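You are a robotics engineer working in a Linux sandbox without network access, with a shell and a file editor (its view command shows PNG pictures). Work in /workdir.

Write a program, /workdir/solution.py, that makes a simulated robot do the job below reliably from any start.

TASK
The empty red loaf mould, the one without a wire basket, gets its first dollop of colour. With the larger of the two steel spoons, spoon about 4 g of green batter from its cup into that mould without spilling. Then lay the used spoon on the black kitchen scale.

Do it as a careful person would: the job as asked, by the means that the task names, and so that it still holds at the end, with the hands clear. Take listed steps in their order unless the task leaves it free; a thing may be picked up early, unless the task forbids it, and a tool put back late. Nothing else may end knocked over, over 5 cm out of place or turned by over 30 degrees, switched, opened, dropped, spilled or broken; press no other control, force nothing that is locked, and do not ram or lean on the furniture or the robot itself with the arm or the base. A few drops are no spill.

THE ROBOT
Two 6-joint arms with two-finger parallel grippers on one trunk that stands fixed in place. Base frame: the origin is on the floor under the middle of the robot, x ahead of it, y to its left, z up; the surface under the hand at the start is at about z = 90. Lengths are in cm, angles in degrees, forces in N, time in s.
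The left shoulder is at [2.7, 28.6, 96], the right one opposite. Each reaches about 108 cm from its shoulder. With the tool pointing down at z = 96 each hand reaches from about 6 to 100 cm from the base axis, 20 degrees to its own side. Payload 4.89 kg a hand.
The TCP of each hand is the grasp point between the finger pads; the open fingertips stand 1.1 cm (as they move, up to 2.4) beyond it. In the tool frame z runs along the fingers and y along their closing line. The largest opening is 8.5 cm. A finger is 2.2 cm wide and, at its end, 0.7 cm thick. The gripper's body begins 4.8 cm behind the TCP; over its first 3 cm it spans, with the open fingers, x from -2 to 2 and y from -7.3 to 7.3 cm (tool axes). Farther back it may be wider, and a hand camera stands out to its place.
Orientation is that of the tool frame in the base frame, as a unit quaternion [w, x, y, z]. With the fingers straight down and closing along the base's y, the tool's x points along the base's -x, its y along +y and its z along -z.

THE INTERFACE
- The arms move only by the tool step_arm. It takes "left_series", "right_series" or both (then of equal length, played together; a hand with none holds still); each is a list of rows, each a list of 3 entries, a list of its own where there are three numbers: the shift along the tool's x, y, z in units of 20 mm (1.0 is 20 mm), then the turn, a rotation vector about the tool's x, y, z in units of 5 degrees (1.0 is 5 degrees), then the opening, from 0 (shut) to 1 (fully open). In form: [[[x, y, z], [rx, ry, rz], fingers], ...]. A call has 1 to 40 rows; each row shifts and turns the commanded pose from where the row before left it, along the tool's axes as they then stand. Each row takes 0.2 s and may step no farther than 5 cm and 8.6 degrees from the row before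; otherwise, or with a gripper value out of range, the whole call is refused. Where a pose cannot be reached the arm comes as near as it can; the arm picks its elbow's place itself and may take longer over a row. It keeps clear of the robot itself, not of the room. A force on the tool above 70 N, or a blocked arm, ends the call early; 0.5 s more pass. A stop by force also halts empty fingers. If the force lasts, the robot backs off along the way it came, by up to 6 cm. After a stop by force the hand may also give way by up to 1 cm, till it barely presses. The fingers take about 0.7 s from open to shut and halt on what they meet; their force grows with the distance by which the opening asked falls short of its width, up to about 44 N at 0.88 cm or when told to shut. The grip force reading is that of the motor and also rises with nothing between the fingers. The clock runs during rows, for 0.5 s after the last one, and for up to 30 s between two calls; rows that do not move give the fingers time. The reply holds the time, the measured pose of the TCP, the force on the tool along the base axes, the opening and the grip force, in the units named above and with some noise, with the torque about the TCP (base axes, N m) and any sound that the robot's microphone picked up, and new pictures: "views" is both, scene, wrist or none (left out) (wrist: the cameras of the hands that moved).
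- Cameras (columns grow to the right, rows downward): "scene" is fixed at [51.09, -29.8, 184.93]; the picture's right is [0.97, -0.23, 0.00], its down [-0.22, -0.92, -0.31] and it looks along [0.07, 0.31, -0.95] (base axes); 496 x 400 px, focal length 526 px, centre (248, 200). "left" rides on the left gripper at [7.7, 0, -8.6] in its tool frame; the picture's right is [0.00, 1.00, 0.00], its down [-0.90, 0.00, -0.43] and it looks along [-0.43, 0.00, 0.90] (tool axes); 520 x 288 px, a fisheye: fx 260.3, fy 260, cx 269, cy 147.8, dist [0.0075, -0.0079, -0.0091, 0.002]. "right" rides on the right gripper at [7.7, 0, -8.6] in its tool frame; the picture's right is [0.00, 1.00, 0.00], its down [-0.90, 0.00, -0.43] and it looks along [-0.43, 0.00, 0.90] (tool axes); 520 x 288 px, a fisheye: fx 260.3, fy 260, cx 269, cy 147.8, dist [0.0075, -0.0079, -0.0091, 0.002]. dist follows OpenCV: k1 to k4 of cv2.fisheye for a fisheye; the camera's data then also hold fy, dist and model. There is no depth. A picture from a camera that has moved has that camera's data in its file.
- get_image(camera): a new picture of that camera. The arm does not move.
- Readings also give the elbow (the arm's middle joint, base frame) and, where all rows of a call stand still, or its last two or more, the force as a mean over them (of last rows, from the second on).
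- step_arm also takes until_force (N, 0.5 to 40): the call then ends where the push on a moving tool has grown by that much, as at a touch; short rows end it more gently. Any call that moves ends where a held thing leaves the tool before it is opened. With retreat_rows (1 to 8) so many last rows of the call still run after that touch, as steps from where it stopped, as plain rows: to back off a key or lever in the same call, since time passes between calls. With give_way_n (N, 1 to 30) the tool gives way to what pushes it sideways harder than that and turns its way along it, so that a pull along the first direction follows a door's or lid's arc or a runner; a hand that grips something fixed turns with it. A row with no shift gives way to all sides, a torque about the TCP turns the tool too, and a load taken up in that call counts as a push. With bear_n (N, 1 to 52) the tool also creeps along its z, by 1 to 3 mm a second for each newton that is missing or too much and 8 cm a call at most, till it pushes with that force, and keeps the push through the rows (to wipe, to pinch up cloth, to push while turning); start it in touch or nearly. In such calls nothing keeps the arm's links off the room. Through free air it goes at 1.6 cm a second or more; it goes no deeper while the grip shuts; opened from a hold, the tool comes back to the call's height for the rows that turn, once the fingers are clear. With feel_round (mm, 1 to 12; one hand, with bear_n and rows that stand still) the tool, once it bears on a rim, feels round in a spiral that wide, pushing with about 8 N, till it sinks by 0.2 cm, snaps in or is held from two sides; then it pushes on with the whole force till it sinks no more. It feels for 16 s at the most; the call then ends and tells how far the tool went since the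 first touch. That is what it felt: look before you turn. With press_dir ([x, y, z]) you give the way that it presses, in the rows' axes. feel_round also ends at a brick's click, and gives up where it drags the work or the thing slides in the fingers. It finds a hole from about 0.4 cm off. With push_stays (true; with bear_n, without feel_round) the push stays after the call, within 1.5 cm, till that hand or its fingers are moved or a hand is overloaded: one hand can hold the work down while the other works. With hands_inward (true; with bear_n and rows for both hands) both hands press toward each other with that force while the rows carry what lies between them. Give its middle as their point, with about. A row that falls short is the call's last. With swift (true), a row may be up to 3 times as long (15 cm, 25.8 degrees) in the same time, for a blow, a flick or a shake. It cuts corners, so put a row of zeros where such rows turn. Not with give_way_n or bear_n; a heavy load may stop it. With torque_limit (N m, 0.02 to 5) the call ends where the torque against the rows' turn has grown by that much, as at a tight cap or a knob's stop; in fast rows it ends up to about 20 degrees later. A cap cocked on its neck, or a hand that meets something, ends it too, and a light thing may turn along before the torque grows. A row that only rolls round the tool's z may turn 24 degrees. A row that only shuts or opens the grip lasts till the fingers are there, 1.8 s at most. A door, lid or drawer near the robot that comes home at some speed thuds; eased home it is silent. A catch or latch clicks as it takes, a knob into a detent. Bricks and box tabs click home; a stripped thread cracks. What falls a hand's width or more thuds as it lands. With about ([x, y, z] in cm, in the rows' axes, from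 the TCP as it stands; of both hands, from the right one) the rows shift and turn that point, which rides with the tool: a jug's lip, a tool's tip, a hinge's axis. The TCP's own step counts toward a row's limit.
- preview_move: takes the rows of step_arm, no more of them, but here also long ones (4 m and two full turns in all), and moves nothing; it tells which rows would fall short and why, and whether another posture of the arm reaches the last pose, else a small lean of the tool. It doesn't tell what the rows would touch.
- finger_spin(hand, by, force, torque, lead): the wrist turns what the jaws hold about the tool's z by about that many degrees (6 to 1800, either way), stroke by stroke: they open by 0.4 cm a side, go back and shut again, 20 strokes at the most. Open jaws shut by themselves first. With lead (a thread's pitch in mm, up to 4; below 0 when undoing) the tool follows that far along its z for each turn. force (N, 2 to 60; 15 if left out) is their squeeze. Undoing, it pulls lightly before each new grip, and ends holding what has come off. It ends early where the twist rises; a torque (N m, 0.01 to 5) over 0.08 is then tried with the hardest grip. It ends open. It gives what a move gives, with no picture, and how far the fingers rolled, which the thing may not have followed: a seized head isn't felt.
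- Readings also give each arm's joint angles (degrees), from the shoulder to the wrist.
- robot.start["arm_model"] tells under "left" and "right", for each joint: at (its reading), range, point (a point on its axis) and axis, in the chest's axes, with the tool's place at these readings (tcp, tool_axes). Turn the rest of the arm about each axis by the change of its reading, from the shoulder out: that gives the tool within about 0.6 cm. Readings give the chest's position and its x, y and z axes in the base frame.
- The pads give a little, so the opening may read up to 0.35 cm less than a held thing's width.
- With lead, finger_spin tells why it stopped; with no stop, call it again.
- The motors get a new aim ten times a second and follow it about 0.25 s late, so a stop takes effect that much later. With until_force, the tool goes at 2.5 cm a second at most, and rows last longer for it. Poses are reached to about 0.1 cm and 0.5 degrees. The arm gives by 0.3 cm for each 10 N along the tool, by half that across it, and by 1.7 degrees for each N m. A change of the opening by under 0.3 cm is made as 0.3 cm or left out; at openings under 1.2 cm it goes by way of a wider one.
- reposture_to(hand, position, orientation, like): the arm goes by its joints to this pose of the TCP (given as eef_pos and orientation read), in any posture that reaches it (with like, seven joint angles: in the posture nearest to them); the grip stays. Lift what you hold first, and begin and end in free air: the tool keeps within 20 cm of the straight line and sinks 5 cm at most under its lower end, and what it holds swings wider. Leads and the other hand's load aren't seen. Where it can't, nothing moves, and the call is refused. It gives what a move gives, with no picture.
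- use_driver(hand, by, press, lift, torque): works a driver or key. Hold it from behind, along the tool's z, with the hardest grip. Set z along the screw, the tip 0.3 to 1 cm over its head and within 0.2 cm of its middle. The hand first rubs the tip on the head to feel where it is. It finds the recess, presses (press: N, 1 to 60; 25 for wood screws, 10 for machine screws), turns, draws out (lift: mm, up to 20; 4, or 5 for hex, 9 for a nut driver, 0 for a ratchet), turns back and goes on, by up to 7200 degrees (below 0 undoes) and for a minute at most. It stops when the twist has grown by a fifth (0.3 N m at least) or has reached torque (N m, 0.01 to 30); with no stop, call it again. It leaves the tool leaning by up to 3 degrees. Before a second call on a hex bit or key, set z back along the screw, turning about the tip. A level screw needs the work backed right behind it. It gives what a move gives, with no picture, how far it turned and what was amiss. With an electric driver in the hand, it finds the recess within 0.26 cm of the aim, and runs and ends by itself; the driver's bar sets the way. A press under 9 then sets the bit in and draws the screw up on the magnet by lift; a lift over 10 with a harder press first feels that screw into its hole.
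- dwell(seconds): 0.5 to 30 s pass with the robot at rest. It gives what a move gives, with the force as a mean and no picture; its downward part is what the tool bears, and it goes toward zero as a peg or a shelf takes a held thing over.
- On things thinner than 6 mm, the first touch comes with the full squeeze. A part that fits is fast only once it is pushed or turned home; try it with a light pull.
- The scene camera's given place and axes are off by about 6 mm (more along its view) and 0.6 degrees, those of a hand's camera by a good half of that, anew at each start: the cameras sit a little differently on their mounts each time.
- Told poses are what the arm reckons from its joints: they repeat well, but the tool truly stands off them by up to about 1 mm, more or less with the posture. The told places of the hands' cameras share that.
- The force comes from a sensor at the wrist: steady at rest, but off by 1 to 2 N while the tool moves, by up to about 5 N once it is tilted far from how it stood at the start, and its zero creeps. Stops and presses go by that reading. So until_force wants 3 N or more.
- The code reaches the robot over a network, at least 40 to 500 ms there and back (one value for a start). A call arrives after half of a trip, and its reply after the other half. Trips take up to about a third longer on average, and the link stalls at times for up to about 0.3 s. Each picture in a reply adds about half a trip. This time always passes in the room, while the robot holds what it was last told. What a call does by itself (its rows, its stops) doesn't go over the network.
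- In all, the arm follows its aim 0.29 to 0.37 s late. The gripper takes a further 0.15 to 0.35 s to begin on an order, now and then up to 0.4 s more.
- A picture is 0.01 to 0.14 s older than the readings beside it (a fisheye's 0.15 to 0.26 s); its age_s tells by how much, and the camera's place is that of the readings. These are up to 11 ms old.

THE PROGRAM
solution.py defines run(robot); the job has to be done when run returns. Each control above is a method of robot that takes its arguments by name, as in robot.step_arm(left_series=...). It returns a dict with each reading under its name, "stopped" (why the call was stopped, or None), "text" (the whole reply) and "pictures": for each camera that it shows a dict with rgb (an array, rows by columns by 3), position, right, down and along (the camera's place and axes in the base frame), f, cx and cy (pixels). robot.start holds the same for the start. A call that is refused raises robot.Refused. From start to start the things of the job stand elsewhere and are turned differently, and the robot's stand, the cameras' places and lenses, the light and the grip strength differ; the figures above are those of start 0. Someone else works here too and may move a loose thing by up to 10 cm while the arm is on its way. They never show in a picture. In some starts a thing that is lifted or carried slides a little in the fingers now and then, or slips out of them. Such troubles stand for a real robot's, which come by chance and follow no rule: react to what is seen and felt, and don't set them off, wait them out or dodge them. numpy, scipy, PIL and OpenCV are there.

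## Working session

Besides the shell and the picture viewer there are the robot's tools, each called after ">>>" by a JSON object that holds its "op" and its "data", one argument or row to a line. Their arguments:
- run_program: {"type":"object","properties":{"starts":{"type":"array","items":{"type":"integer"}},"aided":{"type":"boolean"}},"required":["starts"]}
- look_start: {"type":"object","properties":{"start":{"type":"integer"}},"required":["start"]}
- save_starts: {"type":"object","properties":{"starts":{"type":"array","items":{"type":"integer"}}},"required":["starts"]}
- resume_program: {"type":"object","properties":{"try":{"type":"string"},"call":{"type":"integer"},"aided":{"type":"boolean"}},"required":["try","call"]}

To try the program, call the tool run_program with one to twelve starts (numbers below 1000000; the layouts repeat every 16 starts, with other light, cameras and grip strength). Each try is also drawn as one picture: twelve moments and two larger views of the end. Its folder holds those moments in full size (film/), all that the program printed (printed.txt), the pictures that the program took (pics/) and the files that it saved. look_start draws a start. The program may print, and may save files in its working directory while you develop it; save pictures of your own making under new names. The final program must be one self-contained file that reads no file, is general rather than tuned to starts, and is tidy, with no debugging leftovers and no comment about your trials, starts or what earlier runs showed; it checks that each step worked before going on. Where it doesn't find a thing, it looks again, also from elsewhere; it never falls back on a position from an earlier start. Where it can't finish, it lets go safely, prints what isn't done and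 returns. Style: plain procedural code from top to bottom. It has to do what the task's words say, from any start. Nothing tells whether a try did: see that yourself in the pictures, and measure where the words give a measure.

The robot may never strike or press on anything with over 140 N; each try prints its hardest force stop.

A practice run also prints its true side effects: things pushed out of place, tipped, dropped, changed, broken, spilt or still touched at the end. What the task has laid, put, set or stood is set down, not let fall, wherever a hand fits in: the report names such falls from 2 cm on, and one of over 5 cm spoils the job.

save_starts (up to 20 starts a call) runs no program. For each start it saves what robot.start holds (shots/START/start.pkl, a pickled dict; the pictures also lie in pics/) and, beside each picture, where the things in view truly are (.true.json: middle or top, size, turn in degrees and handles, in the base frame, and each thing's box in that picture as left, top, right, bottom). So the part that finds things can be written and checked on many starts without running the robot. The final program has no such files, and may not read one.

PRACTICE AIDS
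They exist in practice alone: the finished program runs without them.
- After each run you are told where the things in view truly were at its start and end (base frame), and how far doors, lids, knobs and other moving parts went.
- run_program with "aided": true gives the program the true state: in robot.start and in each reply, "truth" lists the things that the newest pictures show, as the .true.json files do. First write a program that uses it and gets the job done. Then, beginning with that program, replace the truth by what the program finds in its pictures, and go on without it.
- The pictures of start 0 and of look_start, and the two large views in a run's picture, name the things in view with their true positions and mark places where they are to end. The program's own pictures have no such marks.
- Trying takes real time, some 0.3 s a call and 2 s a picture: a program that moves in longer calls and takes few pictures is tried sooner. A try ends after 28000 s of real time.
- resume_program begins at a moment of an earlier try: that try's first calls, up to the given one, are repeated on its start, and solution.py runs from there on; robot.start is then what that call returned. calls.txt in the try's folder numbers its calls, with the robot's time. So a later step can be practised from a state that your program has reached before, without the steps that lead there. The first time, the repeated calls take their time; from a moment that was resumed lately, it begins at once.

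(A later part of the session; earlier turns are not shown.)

```bash
cd /workdir; ls; ls dev; cat dev/build.sh; cat dev/p1_see.py
```

```text
dev
old
pics
runs
shots
solution.py
start0
v
build.sh
crop.py
dbg.py
e1.py
e2.py
e3.py
e4.py
e5.py
e6.py
e7.py
fake.py
geo.py
k1.py
lib.py
mock.py
mont.py
mosaic.py
p1_see.py
p2_move.py
p3_job.py
see.py
t_dip.py
t_dip2.py
t_far.py
t_fing.py
t_hold.py
t_hold2.py
t_level.py
t_load.py
t_load0.py
t_near.py
t_near2.py
t_plan.py
t_plan2.py
t_scene.py
t_tmpl.py
t_tune.py
truths.py
v_dump.py
v_false.py
v_level.py
v_loads.py
v_sp.py
x1.py
x2.py
x3.py
x4.py
x5.py
x6.py
x7.py
#!/bin/bash
# usage: build.sh [extra files]
cd /workdir; cat dev/p1_see.py dev/p2_move.py dev/p3_job.py "$@" > solution.py; python3 -c "import ast;ast.parse(open('solution.py').read())"
"""Spoons about 4 g of green batter into the empty loaf mould, then lays the spoon on the kitchen scale.

The left hand does the work. Lengths are in cm and angles in degrees. A pose is a 4 x 4 matrix; a place is
(x, y, yaw) on the counter. `rig` holds the robot, its newest reading and what is known about the things.
"""
from itertools import accumulate, islice, product

import cv2
import numpy as np
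from scipy import fft
from scipy.ndimage import maximum_filter1d
from scipy.spatial.transform import Rotation

WANTED_GRAMS = 4.0
COUNTER = 90.0
WORK_AREA = np.array([75.0, 15.0]), (30, 60)  # its middle and half its size
SWEEPS = [[(70, 45), (70, 15), (72, -18)], [(68, 65), (88, 55), (88, 25), (88, -8)]]
NOT_YET_SEEN = (-1000, 0, 0)
RIGHT_HAND_REST = np.array([36.0, -58.0, 120.0])
LIFT = 13.0  # a height that clears cup and mould
AJAR = 0.35  # the opening for going round the spoon's handle
ON_EDGES = 0.42  # the fingers stand farther apart than this on the handle's edges, and nearer on its faces
NECK = 2.1  # where the spoon is gripped, from its middle: near its centre of weight, and too narrow to creep
SMALLEST_SLIPS = np.array([0.5, 0.35, 0.4, 2, 6, 9])  # x, y, z, yaw, dip and roll that the camera can tell from none
BOWL = np.array([6.45, 0.0, 1.6])  # the middle of the bowl's rim, in the spoon's axes

# The hand in the tool's axes: its camera, balls (x, y, z, radius) that enclose it, and the hulls of a finger.
CAMERA_AT = np.array([7.7, 0.0, -8.6])
FINGER_BALLS = np.array([[0, 1.9, 1.3, 1.3], [0, 3.3, -2.2, 1.9], [0, 4.8, -5.0, 1.4], [0, 5.6, -7.1, 1.4]])
HAND_BALLS = np.vstack([FINGER_BALLS, FINGER_BALLS * [1, -1, 1, 1],
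                        [0, 0, -10, 4.3], [7.7, 0, -9.5, 3.5], [0, 0, -17, 4.5], [0, 0, -24, 6]])
FINGER_HULLS = [np.array([[x, y, z] for x in (-1.1, 1.1) for y, z in ((1.5, 2.3), (2.3, 2.3), (2.8, 1), (2.9, -3), (1.5, -3))]),
                np.array([[x, y, z] for x in (-2.0, 1.6) for y, z in ((1.4, -2), (4.3, -1.9), (6.5, -7), (0, -7), (0, -4.8))])]


class Setback(Exception):
    """A step went wrong in a way that another look and another go can mend."""


class OutOfReach(Setback):
    """The arm cannot take up a pose."""


class Unfinished(Exception):
    """The job cannot be finished."""


# ---------------------------------------------------------------- geometry

def frame(position=(0, 0, 0), yaw=0.0, pitch=0.0, roll=0.0):
    """A pose, or a stack of them; positive pitch dips the x axis."""
    angles = np.stack(np.broadcast_arrays(yaw, pitch, roll), -1)
    pose = np.zeros(np.broadcast_shapes(np.shape(position)[:-1], angles.shape[:-1]) + (4, 4))
    pose[..., :3, :3] = Rotation.from_euler("ZYX", angles, degrees=True).as_matrix()
    pose[..., :3, 3], pose[..., 3, 3] = position, 1
    return pose


def standing(place, floor=COUNTER):
    """The pose of a thing that stands at a place, or a stack of them."""
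    place = np.asarray(place, float)
    return frame(place * [1, 1, 0] + [0, 0, floor], place[..., 2])


def carried(pose, points):
    """Points given in a pose's own axes, in the base frame."""
    return points @ pose[..., :3, :3].swapaxes(-1, -2) + pose[..., None, :3, 3]


def outline(corners, spacing):
    """Evenly spaced points along a polyline, and a second set a little farther along it."""
    corners = np.asarray(corners, float)
    steps = np.diff(corners, axis=0)
    ends = np.r_[0, np.cumsum(np.linalg.norm(steps, axis=1))]
    at = np.arange(spacing / 2, ends[-1], spacing)
    piece = np.searchsorted(ends, at) - 1
    tangents = steps[piece] / np.diff(ends)[piece, None]
    points = corners[piece] + tangents * (at - ends[piece])[:, None]
    return np.stack([points, points + 0.1 * tangents])


def both_sides(corners, spacing):
    half = outline(corners, spacing)
    return np.concatenate([half, half * [1, -1, 1]], axis=1)


def half_oval(length, width, z, x=0.0, taper=0.0):
    angle = np.linspace(0, np.pi, 25)
    return np.column_stack([x + length / 2 * np.cos(angle), width / 2 * np.sin(angle) * (1 - taper * np.cos(angle)), np.full(25, z)])


def box_edges(length, width, z, corner):
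    a, b = length / 2, width / 2
    ends = [outline([[x, corner - b, z], [x, b - corner, z]], 0.4) for x in (-a, a)]
    return [both_sides([[corner - a, b, z], [a - corner, b, z]], 0.6), np.concatenate(ends, axis=1)]


def patch(length, width, z, counts=(13, 5)):
    xs, ys = np.meshgrid(np.linspace(-0.5, 0.5, counts[0]) * length, np.linspace(-0.5, 0.5, counts[1]) * width)
    return np.column_stack([xs.ravel(), ys.ravel(), np.full(xs.size, z)])


# ---------------------------------------------------------------- what the things look like
# Each has its edges, in parts that must all match, and areas that must show a certain kind of surface.

SPOON_BOWL = both_sides(half_oval(5.9, 3.8, 1.6, x=6.47, taper=0.14)[:-2], 0.25)
SPOON_HANDLE = both_sides([[-9.4, 0, 0.3], [-9.3, 0.35, 0.3], [-8.9, 0.56, 0.25], [-6.5, 0.57, 0.2], [-5, 0.52, 0.4],
                           [-3, 0.44, 0.75], [0, 0.3, 1.35], [2, 0.24, 1.7], [3, 0.27, 1.65]], 0.3)
SPOON_INSIDE = both_sides(half_oval(4.8, 2.9, 1.5, x=6.47), 0.3)[0]
SPOON_HALO = both_sides([[-11, 0, 0], [-10.5, 1.8, 0], [2, 1.8, 0], [4.5, 3.4, 0], [9, 3.2, 0], [11.2, 1.2, 0], [11.2, 0, 0]], 0.6)[0]

SPOON = dict(name="large spoon", top=1.2, yaws=range(0, 360, 4), least=0.22, edges=[SPOON_BOWL, SPOON_HANDLE],
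             areas=[("steel", patch(17, 0.4, 1.2)), ("glinting", SPOON_INSIDE), ("counter", SPOON_HALO),
                    ("counter", SPOON_HALO[np.abs(SPOON_HALO[:, 0]) > 9.5])])
CUP = dict(name="cup of green batter", top=10.0, yaws=[0], least=0.3, edges=[both_sides(half_oval(8.64, 8.64, 10.0), 0.3)],
           areas=[("batter", patch(5, 5, 7.5))])
MOULD = dict(name="empty mould", top=9.5, yaws=range(0, 180, 2), least=0.45, edges=box_edges(30.8, 10.4, 9.5, 0.2),
             areas=[("red", patch(28, 8, 9.5))])
SCALE = dict(name="kitchen scale", top=1.8, yaws=range(0, 180, 2), least=0.3, edges=box_edges(22, 17, 1.6, 2.0),
             areas=[("black", patch(19, 14, 1.8))])
SPOON_ON_PAN = dict(SPOON, least=0.25, areas=[SPOON["areas"][0], ("black", SPOON_HALO[np.abs(SPOON_HALO[:, 0]) < 7])])

OPEN_PADS = np.concatenate([both_sides([[1.1, 4.97, 1], [1.1, 4.26, 1], [-1.1, 4.26, 1], [-1.1, 4.26, -2.6]], 0.15),
                            both_sides([[1.1, 4.44, 1], [1.1, 4.44, -2.6], [1.1, 4.97, -2.6], [1.1, 4.97, 1]], 0.15)], axis=1)


# ---------------------------------------------------------------- seeing

def ramp(value, zero, one):
    return np.clip((value - zero) / (one - zero), 0, 1)


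def project(view, points):
    x, y, z = np.moveaxis((points - view["position"]) @ view["axes"], -1, 0)
    if "dist" in view:
        radius = np.hypot(x, y) + 1e-9
        angle = np.arctan2(radius, z)
        gain = angle * np.polyval([*view["dist"][::-1], 1], angle ** 2) / radius
    else:
        gain = 1 / np.maximum(z, 1e-3)
    return view["cx"] + view["f"] * gain * x, view["cy"] + view.get("fy", view["f"]) * gain * y


def sample(image, u, v):
    flat = [np.asarray(c, np.float32).reshape(-1, np.shape(c)[-1]) for c in (u, v)]
    return cv2.remap(np.asarray(image, np.float32), *flat, cv2.INTER_LINEAR).reshape(np.shape(u) + image.shape[2:])


def edge_field(rgb, valid, faintest=3):
    """Per pixel the cosine and sine of twice the edge's direction, fading where the contrast is only grain."""
    smooth = cv2.GaussianBlur(np.sqrt(rgb + 4), (0, 0), 0.8)
    gx, gy = cv2.Sobel(smooth, cv2.CV_32F, 1, 0), cv2.Sobel(smooth, cv2.CV_32F, 0, 1)
    xx, yy, xy = (gx * gx).sum(-1), (gy * gy).sum(-1), (gx * gy).sum(-1)
    grain = faintest * np.median((xx + yy)[valid]) if valid.any() else 1.0
    return (np.dstack([yy - xx, -2 * xy]) * (valid / (xx + yy + grain + 1e-3))[..., None]).astype(np.float32)


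def make_view(picture, hidden=None):
    """A picture with its colours balanced on the grey counter, its edges, and maps of the kinds of surface."""
    rgb = picture["rgb"].astype(np.float32)
    v, u = np.indices(rgb.shape[:2])
    valid = (np.minimum(u, u[:, ::-1]) > 1) & (np.minimum(v, v[::-1]) > 1)
    if "dist" in picture:
        valid &= np.hypot(u - picture["cx"], v - picture["cy"]) < 272
    if hidden is not None:
        valid &= ~hidden
    greys = rgb[valid & (rgb.min(-1) > 0.65 * rgb.max(-1)) & (rgb.min(-1) > 45) & (rgb.max(-1) < 240)]
    if len(greys) > 500:
        rgb = rgb * np.float32(128 / np.median(greys, axis=0))
    field = edge_field(rgb, valid)
    r, g, b = np.moveaxis(rgb, -1, 0)
    green = ramp((g - np.maximum(r, b)) / (g + 12), 0.12, 0.27)
    red = ramp((r - g) / (r + 6), 0.15, 0.3) * (b > 0.8 * g - 3)
    grey = ramp(np.ptp(rgb, axis=-1) / (rgb.max(-1) + 20), 0.33, 0.2)
    black = ramp(rgb.max(-1), 96, 64) * (1 - red)
    plain = ramp(cv2.GaussianBlur(np.linalg.norm(field, axis=-1), (0, 0), 1.5), 0.7, 0.45)
    steel = np.maximum(grey, green)
    glinting = steel * ramp(cv2.GaussianBlur(np.linalg.norm(edge_field(rgb, valid, 30), axis=-1), (0, 0), 1.5), 0.08, 0.3)
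    batter = cv2.dilate(green, np.ones((15, 15))) * np.maximum(green, ramp(g, 130, 170))
    kinds = dict(green=green, batter=batter, red=red, black=black, steel=steel, glinting=glinting, counter=plain * grey * ramp(g, 30, 50))
    return dict(picture, axes=np.column_stack([picture["right"], picture["down"], picture["along"]]), rgb=rgb, field=field,
                valid=valid.astype(np.float32), kinds={name: np.float32(kind * valid) for name, kind in kinds.items()})


def edge_match(view, edges, poses):
    """For each pose and each point of `edges`, how well the picture has an edge along it, and whether it is in sight."""
    (u, v), (u2, v2) = (project(view, carried(poses, points)) for points in edges)
    angle = 2 * np.arctan2(v2 - v, u2 - u)
    field = sample(view["field"], u, v)
    return field[..., 0] * np.cos(angle) + field[..., 1] * np.sin(angle), sample(view["valid"], u, v)


def edge_score(view, edges, poses):
    """The mean match of the edges in sight."""
    match, seen = edge_match(view, edges, poses)
    return match.mean(-1) / np.maximum(seen.mean(-1), 0.3)


def outline_score(view, parts, poses):
    """High only where every quarter of every part matches; what is out of sight counts as middling."""
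    quarters = []
    for part in parts:
        match, seen = edge_match(view, part, poses)
        quarters += [piece.mean(-1) for piece in np.array_split(match + 0.3 * (1 - seen), 4, axis=-1)]
    return np.exp(np.log(np.maximum(quarters, 0.04)).mean(0))


def area_share(view, kind, points, poses):
    u, v = project(view, carried(poses, points))
    return sample(view["kinds"][kind], u, v).mean(-1) / np.maximum(sample(view["valid"], u, v).mean(-1), 0.3)


def climb(score, start, spread, count=250):
    """The best-scoring parameters near `start` and their score, by ever narrower random search."""
    random = np.random.default_rng(0)
    best, spread = np.array(start, float), np.array(spread, float)
    for _ in range(7):
        tries = np.vstack([best, best + spread * random.normal(size=(count, len(best)))])
        scores = score(tries)
        order = np.argsort(-scores)
        best, spread = tries[order[0]], 0.35 * spread + 0.5 * tries[order[:count // 15]].std(0)
    return best, scores[order[0]]


def refine(view, thing, guess, floor=COUNTER):
    """The place near `guess` where a thing matches the view best, and how well."""
    def score(places):
        poses = standing(places, floor)
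        shares = [area_share(view, kind, points, poses) for kind, points in thing["areas"]]
        return outline_score(view, thing["edges"], poses) * np.prod(shares, axis=0)

    return climb(score, guess, [0.35, 0.35, 1.5 * (len(thing["yaws"]) > 1)])


def find(view, thing, centre, reach, floor=COUNTER):
    """The three best matches of a thing within `reach` (x, y) of `centre`, as (place, score), best first."""
    cell, size = 0.25, max(np.abs(part[0, :, :2]).max() for part in thing["edges"]) + 3
    xs, ys = (c + np.arange(-r - size, r + size, cell) for c, r in zip(centre, reach))
    grid = np.dstack([*np.meshgrid(xs, ys), np.full((len(ys), len(xs)), floor + thing["top"])])
    u, v = project(view, grid)
    valid = cv2.erode(sample(view["valid"], u, v), np.ones((5, 5))) > 0.99
    shape = [fft.next_fast_len(n) for n in valid.shape]
    edges = fft.fft2(edge_field(sample(view["rgb"], u, v), valid).view(np.complex64)[..., 0], shape)
    kinds = {kind: fft.fft2(np.where(valid, sample(view["kinds"][kind], u, v), 0.5), shape) for kind, _ in thing["areas"]}

    def correlate(spectrum, points, weights):
        stencil = np.zeros(shape, np.complex64)
        np.add.at(stencil, tuple(np.round(points[:, 1::-1].T / cell).astype(int)), weights / len(points))
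        return np.maximum(fft.ifft2(spectrum * np.conj(fft.fft2(stencil))).real[:len(ys), :len(xs)], 0.01)

    best, best_yaw = np.zeros(valid.shape), np.zeros(valid.shape)
    for yaw in thing["yaws"]:
        turn = frame(yaw=yaw)
        parts = [correlate(edges, p, ((q - p) @ [10, 10j, 0]) ** 2) for p, q in (carried(turn, part) for part in thing["edges"])]
        shares = [correlate(kinds[kind], carried(turn, points), 1.0) for kind, points in thing["areas"]]
        score = np.prod(parts, axis=0) ** (1 / len(parts)) * np.prod(shares, axis=0)
        best, best_yaw = np.maximum(best, score), np.where(score > best, yaw, best_yaw)
    best[(np.abs(grid[..., :2] - centre[:2]) > reach).any(-1)] = 0
    found = []
    for _ in range(3):
        peak = np.unravel_index(best.argmax(), best.shape)
        found.append(refine(view, thing, [*grid[peak][:2], best_yaw[peak]], floor))
        best[np.linalg.norm(grid - grid[peak], axis=-1) < 3] = 0
    return sorted(found, key=lambda match: -match[1])
```

```bash
cd /workdir; cat dev/p2_move.py
```

```text
# ---------------------------------------------------------------- the arm

def grasp(along, lean, flipped=False):
    """The tool's pose in the spoon's axes, with the fingertips round the handle and just off the counter."""
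    tips = (along, 0, 0.2 + 1.1 * np.sin(np.radians(abs(lean))))
    return frame(tips, 180 * flipped, -lean, 180) @ frame((0, 0, -2.4))


SLANTED = grasp(NECK, 40)
FROM_ABOVE = [grasp(along, lean, flipped) for lean in (0, 20, -20) for along in (1.4, -2.6) for flipped in (False, True)]


def raised(pose, height):
    return frame((0, 0, height)) @ pose


def tool_pose(reading, side="left"):
    pose = frame(reading[side + "_eef_pos"])
    pose[:3, :3] = Rotation.from_quat(np.roll(reading[side + "_orientation"], -1)).as_matrix()
    return pose


def arm_model(start):
    """The left arm's six moving joints, in the base frame."""
    model, moving = start["arm_model"]["left"], [0, 1, 3, 4, 5, 6]
    chest = frame(start["chest position"])
    chest[:3, :3] = np.transpose(start["chest axes"])
    tool = frame(model["tcp"])
    tool[:3, :3] = np.transpose(model["tool_axes"])
    axes = np.array(model["axis"])[moving] @ chest[:3, :3].T
    return dict(moving=moving, at=np.array(model["at"])[moving], range=np.array(model["range"])[moving], tool=chest @ tool,
                points=carried(chest, np.array(model["point"])[moving]), axes=axes / np.linalg.norm(axes, axis=1)[:, None])


def forward(arm, joints):
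    """The tool's pose at these joint angles, and a point and the axis of each joint."""
    turns = Rotation.from_rotvec(arm["axes"] * (joints - arm["at"])[:, None], degrees=True).as_matrix()
    pose, points, axes = np.eye(4), [], []
    for point, axis, turn in zip(arm["points"], arm["axes"], turns):
        points.append(pose[:3, :3] @ point + pose[:3, 3])
        axes.append(pose[:3, :3] @ axis)
        pose[:3, 3] += pose[:3, :3] @ (point - turn @ point)
        pose[:3, :3] = pose[:3, :3] @ turn
    return pose @ arm["tool"], np.array(points), np.array(axes)


def joints_for(arm, target):
    """Joint angles that reach a pose well inside their ranges and with the elbow bent, or None."""
    joints = arm["at"].copy()
    for _ in range(30):
        tool, points, axes = forward(arm, joints)
        miss = np.r_[target[:3, 3] - tool[:3, 3], 20 * Rotation.from_matrix(target[:3, :3] @ tool[:3, :3].T).as_rotvec()]
        if np.abs(miss).max() < 0.05:
            joints[5] = (joints[5] + 180) % 360 - 180
            inside = (arm["range"][:, 0] + 5 < joints) & (joints < arm["range"][:, 1] - 5)
            return joints if inside.all() and joints[2] > 14 and 12 < joints[4] < 168 else None
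        jacobian = np.vstack([np.cross(axes, tool[:3, 3] - points).T, 20 * axes.T])
        change = np.degrees(np.linalg.solve(jacobian.T @ jacobian + 0.2 * np.eye(6), jacobian.T @ miss))
        joints += change * min(1, 25 / np.abs(change[:5]).max())
    return None


def distances_beside(rig, points):
    """For the cup and for the mould, how far each point lies outside its rim as seen from above; negative inside."""
    poses = [standing(rig["places"].get(thing["name"], NOT_YET_SEEN)) for thing in (CUP, MOULD)]
    cup, mould = (carried(np.linalg.inv(pose), points)[..., :2] for pose in poses)
    beyond = np.abs(mould) - (15.2, 5.0)
    return np.array([np.linalg.norm(cup, axis=-1) - 4.3, np.linalg.norm(np.maximum(beyond, 0), axis=-1) + np.minimum(beyond.max(-1), 0)])


def clearance(rig, target):
    """The least gap of the wrist to the counter, and of hand and wrist to cup and mould; far below zero if out of reach."""
    joints = joints_for(rig["arm"], target)
    if joints is None:
        return -100.0
    inward = np.sign(HAND_BALLS[:, :3]) * [0, 1.2 * (rig["hold"] is not None), 0]
    wrist = np.linspace(*forward(rig["arm"], joints)[1][3:5], 3)
    centres = np.vstack([carried(target, HAND_BALLS[:, :3] - inward), wrist])
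    radii, heights = np.r_[HAND_BALLS[:, 3], [7.5] * 3], centres[:, 2] - COUNTER
    gaps = np.hypot(distances_beside(rig, centres), np.maximum(heights - CUP["top"], 0)) - radii
    return min(gaps.min(), (heights - radii)[-3:].min())


def rows_through(pose, targets, fingers, stride):
    rows = []
    for target in targets:
        shift = target[:3, 3] - pose[:3, 3]
        turn = Rotation.from_matrix(pose[:3, :3].T @ target[:3, :3]).as_rotvec(degrees=True)
        count = int(max(np.linalg.norm(shift) / stride, np.linalg.norm(turn) / 7.5)) + 1
        for i in range(count):
            axes = pose[:3, :3] @ Rotation.from_rotvec(turn * i / count, degrees=True).as_matrix()
            rows.append([(shift @ axes / count / 2).tolist(), (turn / count / 5).tolist(), fingers])
        pose = target
    return rows


def move(rig, targets, stride=4.0, rest=0, look=False, until_force=None):
    """Moves the left tool through poses and rests for some rows. Tells whether it ended at a touch."""
    rows = rows_through(tool_pose(rig["now"]), targets, rig["fingers"], stride)
    rows += [[[0, 0, 0], [0, 0, 0], rig["fingers"]]] * (rest + 2 * look)
    for first in range(0, len(rows), 40):
        options = {"until_force": until_force} if until_force else {}
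        if look and first + 40 >= len(rows):
            options["views"] = "wrist"
        opening = rig["now"]["left_opening"]
        rig["now"] = rig["robot"].step_arm(left_series=rows[first:first + 40], **options)
        stopped = rig["now"]["stopped"]
        if rig["hold"] is not None:
            if stopped:
                rig["now"] = rig["robot"].dwell(seconds=0.5)
            if rig["now"]["left_opening"] < 0.15:
                rig["hold"] = None
                raise Setback("the spoon has slipped out of the fingers")
            if rig["now"]["left_opening"] < ON_EDGES <= opening:
                raise Setback("the spoon has turned on its side in the fingers")
        if stopped and until_force:
            return True
        if stopped:
            raise Setback(f"a move was stopped ({stopped})")
    return False


def travel(rig, target, look=False):
    """Goes to a pose, rising over cup and mould, and the long way round where the wrist's stop lies between."""
    arm, here = rig["arm"], tool_pose(rig["now"])
    start, end = np.array(rig["now"]["left_joint angles"])[arm["moving"]], joints_for(arm, target)
    if end is None:
        raise OutOfReach("a pose is out of reach")
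    count = int(max(np.abs(end - start).max() / 6, np.linalg.norm(target[:3, 3] - here[:3, 3]) / 3)) + 1
    shares = np.linspace(0, 1, count + 1)[:, None]
    path = frame(here[:3, 3] + shares * (target[:3, 3] - here[:3, 3]))
    if abs(end[5] - start[5]) > 70:
        path[:, :3, :3] = [forward(arm, joints)[0][:3, :3] for joints in start + shares * (end - start)]
        path[0], path[-1] = here, target
    else:
        turn = Rotation.from_matrix(target[:3, :3] @ here[:3, :3].T).as_rotvec()
        path[:, :3, :3] = Rotation.from_rotvec(shares * turn).as_matrix() @ here[:3, :3]
    low = np.array([[0, 0, 2.4]])
    if rig["hold"] is not None:
        low = np.vstack([low, carried(rig["hold"], patch(18.9, 2, 0))])
    points = carried(path, low)
    berth = 25 if target[2, 3] > COUNTER + CUP["top"] else 15
    needed = COUNTER + np.clip(berth - distances_beside(rig, points).min(0), 2.5, 11.5)
    lifts = np.maximum(needed - points[..., 2], 0).max(-1)
    lifts = np.max(lifts - 1.5 * np.abs(shares - shares.T) * count, axis=1)
    path = [raised(pose, lift) for pose, lift in zip(path, lifts)]
    move(rig, path[int(lifts[0] < 0.3):] + [target] * int(lifts[-1] > 0), look=look)
    if np.linalg.norm(tool_pose(rig["now"])[:3, 3] - target[:3, 3]) > 1.5:
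        raise OutOfReach("the hand fell short of its aim")


def set_fingers(rig, opening):
    rig["fingers"] = opening
    move(rig, [], rest=4)
    return rig["now"]["left_opening"]


# ---------------------------------------------------------------- finding the things

def measure_camera_shift(start):
    """How far the hand camera sits off its given place, in the tool's axes, from where it shows the open finger pads."""
    view, tool = make_view(start["pictures"]["left"]), tool_pose(start)
    shift, score = climb(lambda shifts: edge_score(view, OPEN_PADS, tool @ frame(-shifts)), (0, 0, 0), [0.35] * 3, count=600)
    return shift if score > 0.5 else np.zeros(3)


def hand_view(rig, hide_spoon=True):
    """The hand camera's newest picture, with the fingers and a held spoon masked."""
    if "left" not in (rig["now"].get("pictures") or {}):
        move(rig, [], look=True)
    picture, tool = dict(rig["now"]["pictures"]["left"]), tool_pose(rig["now"])
    picture["position"] = picture["position"] + tool[:3, :3] @ rig["camera_shift"]
    picture["axes"] = np.column_stack([picture["right"], picture["down"], picture["along"]])
    inward = np.array([0, (3.0 - rig["now"]["left_opening"]) / 2, 0])
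    shapes = [carried(tool, (part - inward) * [1, side, 1]) for part in FINGER_HULLS for side in (-1, 1)]
    if hide_spoon and rig["hold"] is not None:
        shapes += [carried(tool @ rig["hold"], np.vstack([SPOON_BOWL[0], [NECK, 0, 1.6]]))]
    hidden = np.zeros(picture["rgb"].shape[:2], np.uint8)
    for shape in shapes:
        cv2.fillConvexPoly(hidden, cv2.convexHull(np.column_stack(project(picture, shape)).astype(np.int32)), 1)
    return make_view(picture, cv2.dilate(hidden, np.ones((9, 9))) > 0)


def scene_view(rig):
    return make_view(rig["robot"].get_image(camera="scene")["pictures"]["scene"])


def working_yaw(rig, spot):
    """A heading for the hand over a spot: away from the shoulder, and well short of the wrist's stop."""
    x, y = spot[:2] - rig["arm"]["points"][0, :2]
    return np.degrees(np.arctan2(y, x)) - 25


def viewpoint(rig, thing, spot):
    """The tool pose, with a held spoon level, from which the camera sees a spot clear of fingers and spoon."""
    tool = frame(yaw=working_yaw(rig, spot)) @ (SLANTED if rig["hold"] is None else np.linalg.inv(rig["hold"]))
    sight = (-0.23, 0, 0.97) if rig["hold"] is None else (-0.22, 0.33 if spot[0] < WORK_AREA[0][0] else -0.33, 0.92)
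    tool[:3, 3] = [*spot[:2], COUNTER + thing["top"]] - tool[:3, :3] @ (CAMERA_AT + 36 * np.array(sight))
    return tool


def spots_to_search(rig, thing):
    """Where the thing was last seen, then where the scene camera shows its like, then all along the counter.
    Each spot comes with whether a good match points to it."""
    if thing["name"] in rig["places"]:
        yield rig["places"][thing["name"]], True
    for sweep in SWEEPS:
        for place, score in find(scene_view(rig), thing, *WORK_AREA):
            if score > 0.5 * thing["least"] and np.linalg.norm(place[:2] - rig["arm"]["points"][0, :2]) < 106:
                yield place, score > thing["least"]
        for spot in sweep:
            yield np.array(spot, float), False


def locate(rig, thing):
    """Finds a thing in the middle of the hand camera's picture and notes its place. A faint match counts only
    where another view has shown the thing well."""
    for spot, expected in spots_to_search(rig, thing):
        for _ in range(3):
            try:
                travel(rig, viewpoint(rig, thing, spot), look=True)
            except OutOfReach:
                break
            place, score = find(hand_view(rig), thing, spot, (16, 16))[0]
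            faint, off = score < thing["least"], np.linalg.norm(place[:2] - spot[:2])
            if score < 0.6 * thing["least"]:
                break
            if off < 4:
                if faint and not (expected and off < 2):
                    break
                rig["places"][thing["name"]] = place
                return place
            spot, expected = place, not faint
    raise Unfinished(f"the {thing['name']} was not found")


def still_there(rig, thing, least):
    """Checks from close by that a thing is where it was seen, and notes its place more exactly."""
    view, seen = hand_view(rig), rig["places"][thing["name"]]
    edges, spread = np.concatenate(thing["edges"], axis=1), np.array([0.3, 0.3, 1.2 * (len(thing["yaws"]) > 1)])

    def score(places):
        return edge_score(view, edges, standing(places)) - 0.02 * np.linalg.norm((places - seen) * [1, 1, 0.3], axis=1) ** 2

    place, match = climb(score, seen, spread)
    if match > least:
        rig["places"][thing["name"]] = place
    return match > least


def measure_hold(rig):
    """Notes how the spoon now sits in the fingers: it may have slid, dipped or rolled about its sloping neck."""
    view, tool = hand_view(rig, hide_spoon=False), tool_pose(rig["now"])
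    neck, likely = frame((NECK - 1, 0, 1.5), pitch=-10), np.array([0.4, 0.08, 0.25, 0.3, 5.0, 12.0])

    def holds(slips):
        return np.linalg.inv(SLANTED) @ neck @ frame(slips[..., :3], *slips[..., 3:].T) @ np.linalg.inv(neck)

    def score(slips):
        return outline_score(view, [SPOON_BOWL], tool @ holds(slips)) - 0.015 * np.log1p((slips / likely) ** 2).sum(-1)

    guesses = [rig["slip"]] + [[0, 0, 0, 0, dip, roll] for dip, roll in ((0, -15), (0, 15), (10, 0))]
    slip, match = max((climb(score, guess, likely * 0.7, count=600) for guess in guesses), key=lambda fit: fit[1])
    if match > 0.3 and (np.abs(slip - rig["slip"]) > SMALLEST_SLIPS).any():
        rig["slip"], rig["hold"] = slip, holds(slip)
    return match > 0.3


def best_loop(edges):
    """The columns of the smooth closed path that gathers the most, where rows are directions and columns distances."""
    def gathered(rows):
        return np.array(list(accumulate(rows, lambda total, row: maximum_filter1d(total, 5) + row)))[len(edges):]

    twice = np.vstack([edges, edges])
    return (gathered(twice) + gathered(twice[::-1])[::-1] - edges).argmax(1)


def measure_load(rig):
    """The grams of batter on the level spoon, from the area of the blob: light green, set off by its own dark reflection."""
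    view, bowl = hand_view(rig, hide_spoon=False), tool_pose(rig["now"]) @ rig["hold"] @ frame(BOWL + [1, 0, 0])
    us, vs = project(view, carried(bowl, patch(2.7, 1.0, 0, (10, 3))))
    per_cm = abs(us[-5] - us[5])
    light, green = cv2.GaussianBlur(np.log(view["rgb"] @ [1, 0.25, 1] + 20), (0, 0), 0.7), view["kinds"]["green"]
    angles, radii = np.linspace(0, 2 * np.pi, 72, endpoint=False)[:, None], np.arange(0.35, 2.2, 0.025)

    def blob_round(u, v):
        def rays(image, beyond):
            return sample(image, u + (radii * per_cm + beyond) * np.cos(angles), v + (radii * per_cm + beyond) * np.sin(angles))

        edges = np.tanh((rays(light, -1.2) - rays(light, 1.2)) / 0.2) * rays(green, -3) * rays(green, 1.5)
        loop = best_loop(edges)
        area = np.pi * np.mean(radii[loop] ** 2)
        return edges[np.arange(len(loop)), loop].mean() * area ** 0.15, area

    match, area = max(map(blob_round, us, vs))
    return float(0.64 * area ** 1.25) if match > 0.58 else 0.0
```

```bash
cd /workdir; cat dev/p3_job.py; echo ------; cat dev/dbg.py
```

```text
# ---------------------------------------------------------------- taking the spoon

def room_to_grip(rig, place, way):
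    """The clearance of a grasp of the spoon, allowing for some error in its yaw; negative if the arm cannot do it."""
    targets = [standing(place + [0, 0, turn]) @ way for turn in (-3, 3)]
    return min(clearance(rig, pose) for pose in [*targets, raised(targets[0], LIFT)])


def can_grip_slanted(rig, place):
    """Only with the wrist on the robot's side of the spoon, clear of tall things, and on the working side of its stop."""
    off_working = (place[2] - working_yaw(rig, place) + 180) % 360 - 180
    return np.cos(np.radians(place[2])) > 0.55 and off_working < 30 and room_to_grip(rig, place, SLANTED) > 1.5


def free_places(rig, place):
    """Places on the bare counter where the spoon could lie with its handle toward the robot, nearest first."""
    views = [hand_view(rig), scene_view(rig)]
    cup, scale = (rig["places"][thing["name"]] for thing in (CUP, SCALE))
    taken = np.vstack([carried(standing(place), SPOON_HANDLE[0]), carried(standing(cup), CUP["edges"][0][0]),
                       carried(standing(scale), SCALE["edges"][1][0])])
    grid = np.meshgrid(place[0] + np.arange(-20, 21, 2), place[1] + np.arange(-24, 25, 2), [-45, -30])
    places = np.column_stack([values.ravel() for values in grid])
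    points = carried(standing(places), patch(24, 7, 0))
    local = carried(np.linalg.inv(standing(place)), points)
    bare = np.max([sample(view["kinds"]["counter"], *project(view, points)) for view in views], axis=0)
    bare[(np.abs(local[..., :2]) < (11, 3.5)).all(-1)] = 1
    inland = points[..., 0].min(-1) - taken[:, 0].min()
    cost = np.linalg.norm(places[:, :2] - place[:2], axis=1) + 150 * (1 - bare.mean(-1)) + 2 * np.maximum(2 - inland, 0)
    return [places[i] for i in np.argsort(cost) if inland[i] > -2 and bare[i].mean() > 0.7]


def ways_to_grip(rig, place):
    """The grasps that fit, best first. One from above comes with a place to lay the spoon, where the slanted one fits."""
    if can_grip_slanted(rig, place):
        yield SLANTED, place
    rooms = [min(room_to_grip(rig, place, way), 2.5) for way in FROM_ABOVE]
    goals = free_places(rig, place)[:40]
    for index in np.argsort(np.negative(rooms), kind="stable"):
        for goal in goals if rooms[index] > -0.5 else []:
            if room_to_grip(rig, goal, FROM_ABOVE[index]) > 1.5 and all(
                    can_grip_slanted(rig, goal + [0, 0, turn]) for turn in (-5, 5)):
                yield FROM_ABOVE[index], goal
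                break


def pick_up(rig, way):
    """Grips the spoon's handle and lifts it."""
    target = standing(rig["places"][SPOON["name"]]) @ way
    travel(rig, raised(target, LIFT))
    move(rig, [raised(target, 3.5)], look=True)
    if not still_there(rig, SPOON, 0.35):
        raise Setback("the spoon is no longer where it was seen")
    target = standing(rig["places"][SPOON["name"]]) @ way
    rig["grasps_tried"] += 1
    move(rig, [raised(target, 2.0), raised(target, -0.6)], stride=0.3, until_force=4)
    height = tool_pose(rig["now"])[2, 3] - target[2, 3] + 0.25
    if height > 0.6:
        raise Setback("the fingers met something above the counter")
    move(rig, [raised(target, max(height, -0.1))])
    if not ON_EDGES < set_fingers(rig, 0.0) < 1.5:
        raise Setback("the fingers did not close on the handle")
    rig.update(hold=np.linalg.inv(way), slip=np.zeros(6), grasps_tried=0)
    move(rig, [raised(target, 1.0), raised(target, 3.0)], stride=2.0)


def set_down(rig, target):
    """Lowers the hand toward a pose till the spoon rests, lets go and lifts the hand away."""
    travel(rig, raised(target, 3.0))
    for force in (3, 6):
        touched = move(rig, [raised(target, -1.8)], stride=0.25, until_force=force)
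        height = tool_pose(rig["now"])[2, 3] - target[2, 3]
        if height < 0.8:
            break
    if not touched or height > 2:
        raise Setback("the spoon did not come to rest where it should")
    rig["hold"] = None
    set_fingers(rig, AJAR)
    move(rig, [raised(tool_pose(rig["now"]), height) for height in (1.5, LIFT)], stride=2.5)


def take_spoon(rig):
    """Ends with the spoon in the slanted grasp. One that points the wrong way is laid round first, and one that
    leans far to a side is laid flat, since it would turn over in the fingers."""
    for attempt in range(5):
        ways = list(islice(ways_to_grip(rig, locate(rig, SPOON)), rig["grasps_tried"] + 1))
        if not ways:
            raise Unfinished("there is no room to take the spoon by its handle")
        way, goal = ways[rig["grasps_tried"] % len(ways)]
        pick_up(rig, way)
        if way is SLANTED and measure_hold(rig) and abs(rig["slip"][5]) < 10 + 3 * attempt:
            return
        set_down(rig, standing(goal) @ frame(roll=-np.clip(rig["slip"][5], -15, 15)) @ way)
        rig["places"][SPOON["name"]] = goal
    raise Unfinished("the spoon does not sit well in the fingers")


# ---------------------------------------------------------------- spooning
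# A stroke is a list of keys for the middle of the spoon's bowl: (rows to get there, ahead, height, pitch, roll).

OVER_CUP = (3, -0.8, 13.0, 0, 0)
INTO_CUP = [(7, -0.2, 11.5, 45, 0), (3, 0.3, 8.4, 53, 0), (5, 0.3, 8.4, 53, 0), (2, 0.9, 7.5, 52, 0)]
OUT_OF_CUP = [(1, 0.8, 7.8, 48, 0), (1, 0.1, 8.8, 42, 0), (3, -0.5, 11.2, 21, 0)]
OVER_MOULD = (6, 0, 13.7, 0, 0)
POUR = [(6, 0, 8.7, 25, 0), (12, -0.8, 7.4, 45, 80), (15, -0.8, 7.4, 45, 80), (12, 0, 8.7, 25, 0)]


def tool_for(rig, station, ahead, height, pitch, roll):
    """The tool pose that puts the spoon's bowl `ahead` of a station and at a height over it."""
    return station @ frame((ahead, 0, height), 0, pitch, roll) @ frame(-BOWL) @ np.linalg.inv(rig["hold"])


def plan_stroke(rig, options):
    """The tool poses of the first of some (station, stroke) options that leaves the arm room, else of the roomiest."""
    best = 0.0, None, None
    for station, keys in options:
        room = min(clearance(rig, tool_for(rig, station, *key[1:])) for key in keys)
        best = max(best, (room, station, np.array(keys)), key=lambda option: option[0])
        if room > 0.5:
            break
    _, station, keys = best
    if station is None:
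        raise Unfinished("the arm has no room to work with the spoon")
    steps = [np.linspace(last[1:], key[1:], int(key[0]) + 1)[1:] for last, key in zip(keys, keys[1:])]
    return [tool_for(rig, station, *values) for values in np.vstack([keys[0, 1:], *steps])]


def hover_over(rig, thing, options, *settings):
    """Brings the level bowl over a thing and makes sure of the thing's place and of the grip. Gives the stroke from there."""
    for least in (0.55, 0.5, 0.4, 0.35, 0.35):
        travel(rig, plan_stroke(rig, options(rig, *settings))[0], look=True)
        measure_hold(rig)
        if still_there(rig, thing, least):
            return plan_stroke(rig, options(rig, *settings))
        locate(rig, thing)
    raise Unfinished(f"the {thing['name']} does not stay where it is seen")


def ways_to_dip(rig, height):
    """Steeply into the cup, so that the bowl runs empty, then down to a height in the batter and quickly out and level."""
    cup, dip = rig["places"][CUP["name"]], [(3, 1.0, height, 50, 0)] * 2
    for turn in (0, -15, 12, -30, -45, -60):
        yield standing([*cup[:2], working_yaw(rig, cup) + turn]), [OVER_CUP, *INTO_CUP, *dip, *OUT_OF_CUP, OVER_CUP]


def ways_to_pour(rig):
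    mould = standing(rig["places"][MOULD["name"]])
    for spot in carried(mould, np.array([[along, 0, 0] for along in (0, 4, -4, 8, -8)])):
        for rise in (0, 1.5, 3.0):
            for turn in (0, 10, -10, 18):
                yield standing([*spot[:2], working_yaw(rig, spot) + turn], COUNTER + rise), [OVER_MOULD, *POUR, OVER_MOULD]


def ways_to_lay(rig):
    """Across the middle of the pan, beyond the display; with the bowl a little down where the wrist needs to be higher."""
    scale = standing(rig["places"][SCALE["name"]])
    pan = max(carried(scale, np.array([[1.8, 0, 0], [-1.8, 0, 0]])), key=lambda point: point[0])
    for pitch, back in sorted(product(range(0, 25, 4), (1.5, 3, 4.5, 6)), key=lambda way: way[0] + 3 * way[1]):
        for yaw in (-50, -60, -40, -70):
            yield standing([*pan[:2], yaw]), [(0, BOWL[0] - back, 13.5, 0, 0), (1, BOWL[0] - back, SCALE["top"] + BOWL[2], pitch, 0)]


def scoop(rig):
    """Dips till the spoon holds the right amount: each centimetre deeper brings up some three grams more."""
    height = 6.7
    for attempt in range(10):
        move(rig, hover_over(rig, CUP, ways_to_dip, height), look=True)
        measure_hold(rig)
        grams = measure_load(rig)
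        if abs(grams - WANTED_GRAMS) < 0.45 + 0.07 * attempt:
            print(f"The spoon holds about {grams:.1f} g of batter.")
            return
        height = np.clip(height + np.clip((grams - WANTED_GRAMS) / 4, -0.4, 0.4), 5.6, 7.5)
    raise Unfinished("the spoon does not bring up the right amount of batter")


def dollop_in_mould(rig):
    """Looks for green on the mould's floor, if need be from either side of the spoon."""
    here, mould = tool_pose(rig["now"]), standing(rig["places"][MOULD["name"]])
    for aside in (0, 3, -3):
        if aside:
            move(rig, [here @ frame((0, aside, 0))], look=True)
        if area_share(hand_view(rig), "green", patch(28, 8, 0.6, (57, 17)), mould) > 0.005:
            return True
    return False


def pour(rig):
    """Tips the batter into the mould, and checks that it has left the spoon and lies in there."""
    for _ in range(3):
        path = hover_over(rig, MOULD, ways_to_pour)
        rig["tipped"] = True
        move(rig, path, look=True)
        measure_hold(rig)
        if measure_load(rig) == 0:
            break
    else:
        raise Unfinished("the batter does not come off the spoon")
    if not dollop_in_mould(rig):
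        raise Unfinished("no batter is to be seen in the mould")
    rig["served"] = True


def spoon_on_scale(rig):
    scale = rig["places"][SCALE["name"]]
    travel(rig, viewpoint(rig, SCALE, scale), look=True)
    return find(hand_view(rig), SPOON_ON_PAN, scale, (6, 4), COUNTER + SCALE["top"])[0][1] > SPOON_ON_PAN["least"]


def lay_on_scale(rig):
    set_down(rig, hover_over(rig, SCALE, ways_to_lay)[-1])
    if not spoon_on_scale(rig):
        raise Setback("the spoon is not to be seen on the scale")


def put_back(rig):
    set_down(rig, standing(rig["places"][SPOON["name"]]) @ np.linalg.inv(rig["hold"]))


# ---------------------------------------------------------------- the job

def set_up(robot):
    """Takes the right hand out of the way and sets the left fingers ajar."""
    rig = dict(robot=robot, arm=arm_model(robot.start), camera_shift=measure_camera_shift(robot.start), places={},
               fingers=AJAR, hold=None, slip=np.zeros(6), grasps_tried=0, tipped=False, served=False)
    right = tool_pose(robot.start, "right")
    rows = rows_through(right, [frame(RIGHT_HAND_REST - right[:3, 3]) @ right], 1.0, 4.0)
    rig["now"] = robot.step_arm(right_series=rows, left_series=[[[0, 0, 0], [0, 0, 0], AJAR]] * len(rows))
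    return rig


def back_off(rig):
    """Lifts the hand straight up above the things, and opens it if it is empty."""
    if rig["hold"] is None:
        set_fingers(rig, AJAR)
    here = tool_pose(rig["now"])
    move(rig, [raised(here, max(COUNTER + 17 - here[2, 3], 0))], stride=2.0)


def work(rig):
    """Does those steps of the job that are still open."""
    for thing in (SCALE, MOULD, CUP):
        if thing["name"] not in rig["places"]:
            locate(rig, thing)
    if rig["hold"] is not None and rig["now"]["left_opening"] < ON_EDGES:
        put_back(rig)
    if rig["hold"] is None:
        if rig["served"] and spoon_on_scale(rig):
            return
        take_spoon(rig)
    if not rig["tipped"]:
        scoop(rig)
    if not rig["served"]:
        pour(rig)
    lay_on_scale(rig)


def let_go(rig):
    """Frees the hand: a spoon that it still holds goes on the scale, or else back where it lay."""
    for put_away in (lay_on_scale, put_back):
        try:
            back_off(rig)
            if rig["hold"] is not None:
                put_away(rig)
                return put_away is lay_on_scale
        except (Setback, Unfinished, rig["robot"].Refused) as trouble:
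            print("While letting go:", trouble)
    return False


def run(robot):
    rig = set_up(robot)
    for attempt in range(15):
        try:
            if attempt:
                back_off(rig)
            work(rig)
            print("The batter is in the mould and the spoon lies on the scale.")
            return
        except (Setback, robot.Refused) as setback:
            print("Setback:", setback)
        except Unfinished as reason:
            print("Giving up:", reason)
            break
    laid = let_go(rig)
    if not rig["served"]:
        print("Not done: spooning the batter into the mould.")
    if not laid:
        print("Not done: laying the spoon on the scale.")
------


# ---- debug
import pickle, time as _time
np.set_printoptions(precision=2, suppress=True, linewidth=200)
_N = {'large spoon': 'spoon', 'cup of green batter': 'cup of green batter', 'empty mould': 'empty loaf mould', 'kitchen scale': 'kitchen scale'}
_n = [0]
def _truth(rig, name):
    return next((t for t in rig["now"].get("truth") or [] if t["name"] == _N.get(name, name)), None)
def _dump(rig, tag, **kw):
    _n[0] += 1
    pickle.dump(dict({k: v for k, v in rig.items() if k != "robot"}, **kw), open(f"d{_n[0]:02d}_{tag}.pkl", "wb"))
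def _err(rig, thing, place):
    t = _truth(rig, thing["name"])
    if not t: return ""
    per = 360 if thing["name"] == "large spoon" else 1 if thing is CUP else 90
    return "err %s %.1f tilt %s" % (place[:2] - t["centre"][:2], (place[2] - t["yaw"] + per / 2) % per - per / 2, t.get("tilt"))
_find, _still, _move, _climb, _setup = find, still_there, move, climb, set_up
_rig, _last = {}, [0]
def climb(*a, **k):
    r = _climb(*a, **k); _last[0] = r; return r
def find(view, thing, *a, **k):
    r = _find(view, thing, *a, **k); rig = _rig.get("r")
    hand = "dist" in view
    _log("find", "hand" if hand else "scene", thing["name"], r[0][0], "%.2f" % r[0][1], "next %.2f" % r[1][1], _err(rig, thing, r[0][0]) if hand else "")
    if hand: _dump(rig, "find_" + thing["name"].split()[-1], spot=a[0])
    return r
def still_there(rig, thing, least):
    _dump(rig, "near_" + thing["name"].split()[-1])
    r = _still(rig, thing, least)
    _log("near", thing["name"], _last[0][0], "%.2f" % _last[0][1], _err(rig, thing, _last[0][0]))
    return r
def move(rig, targets, **k):
    _rig["r"] = rig
    try:
        return _move(rig, targets, **k)
    finally:
        n = rig["now"]
        if n["stopped"] or k.get("until_force") or not targets:
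            _log("  t", n["t"], np.array(n["left_eef_pos"]), "open", n["left_opening"], n["left_gripper_force"], "F", n["left_contact_force"], str(n["stopped"])[:60])
def set_up(robot):
    r = _setup(robot); _log("shift", r["camera_shift"]); return r

def _log(*a):
    open("log.txt", "a").write(" ".join(map(str, a)) + "\n")
_mh, _ml = measure_hold, measure_load
def measure_hold(rig):
    _dump(rig, "hold")
    r = _mh(rig); t = _truth(rig, "spoon"); P = tool_pose(rig["now"]) @ rig["hold"]
    _log("hold t", rig["now"]["t"], r, rig["slip"], "%.2f" % _fits[-1], "open", rig["now"]["left_opening"], *(("centre err", carried(P, np.array([[0, 0, .9]]))[0] - t["centre"], "tilt", t["tilt"], "est %.0f" % np.degrees(np.arccos(P[2, 2]))) if t else ()))
    return r
def measure_load(rig):
    _dump(rig, "load")
    r = _ml(rig); _log("load %.2f" % r, "%.2f" % _fits[-1]); print("load %.2f" % r, end="; "); return r
_fits = []
def climb(*a, **k):
    r = _climb(*a, **k); _last[0] = r; _hist.append(r[1]); _fits.append(max(_hist[-4:])); return r
_hist = []
_dm, _sd = dollop_in_mould, set_down
def dollop_in_mould(rig):
    r = _dm(rig); _dump(rig, "dollop"); _log("dollop", r, rig["now"]["t"]); return r
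def set_down(rig, target):
    _log("set_down", target[:3, 3], "lean %.0f" % np.degrees(np.arccos(-target[2, 2]))); return _sd(rig, target)
_ps = 0
```

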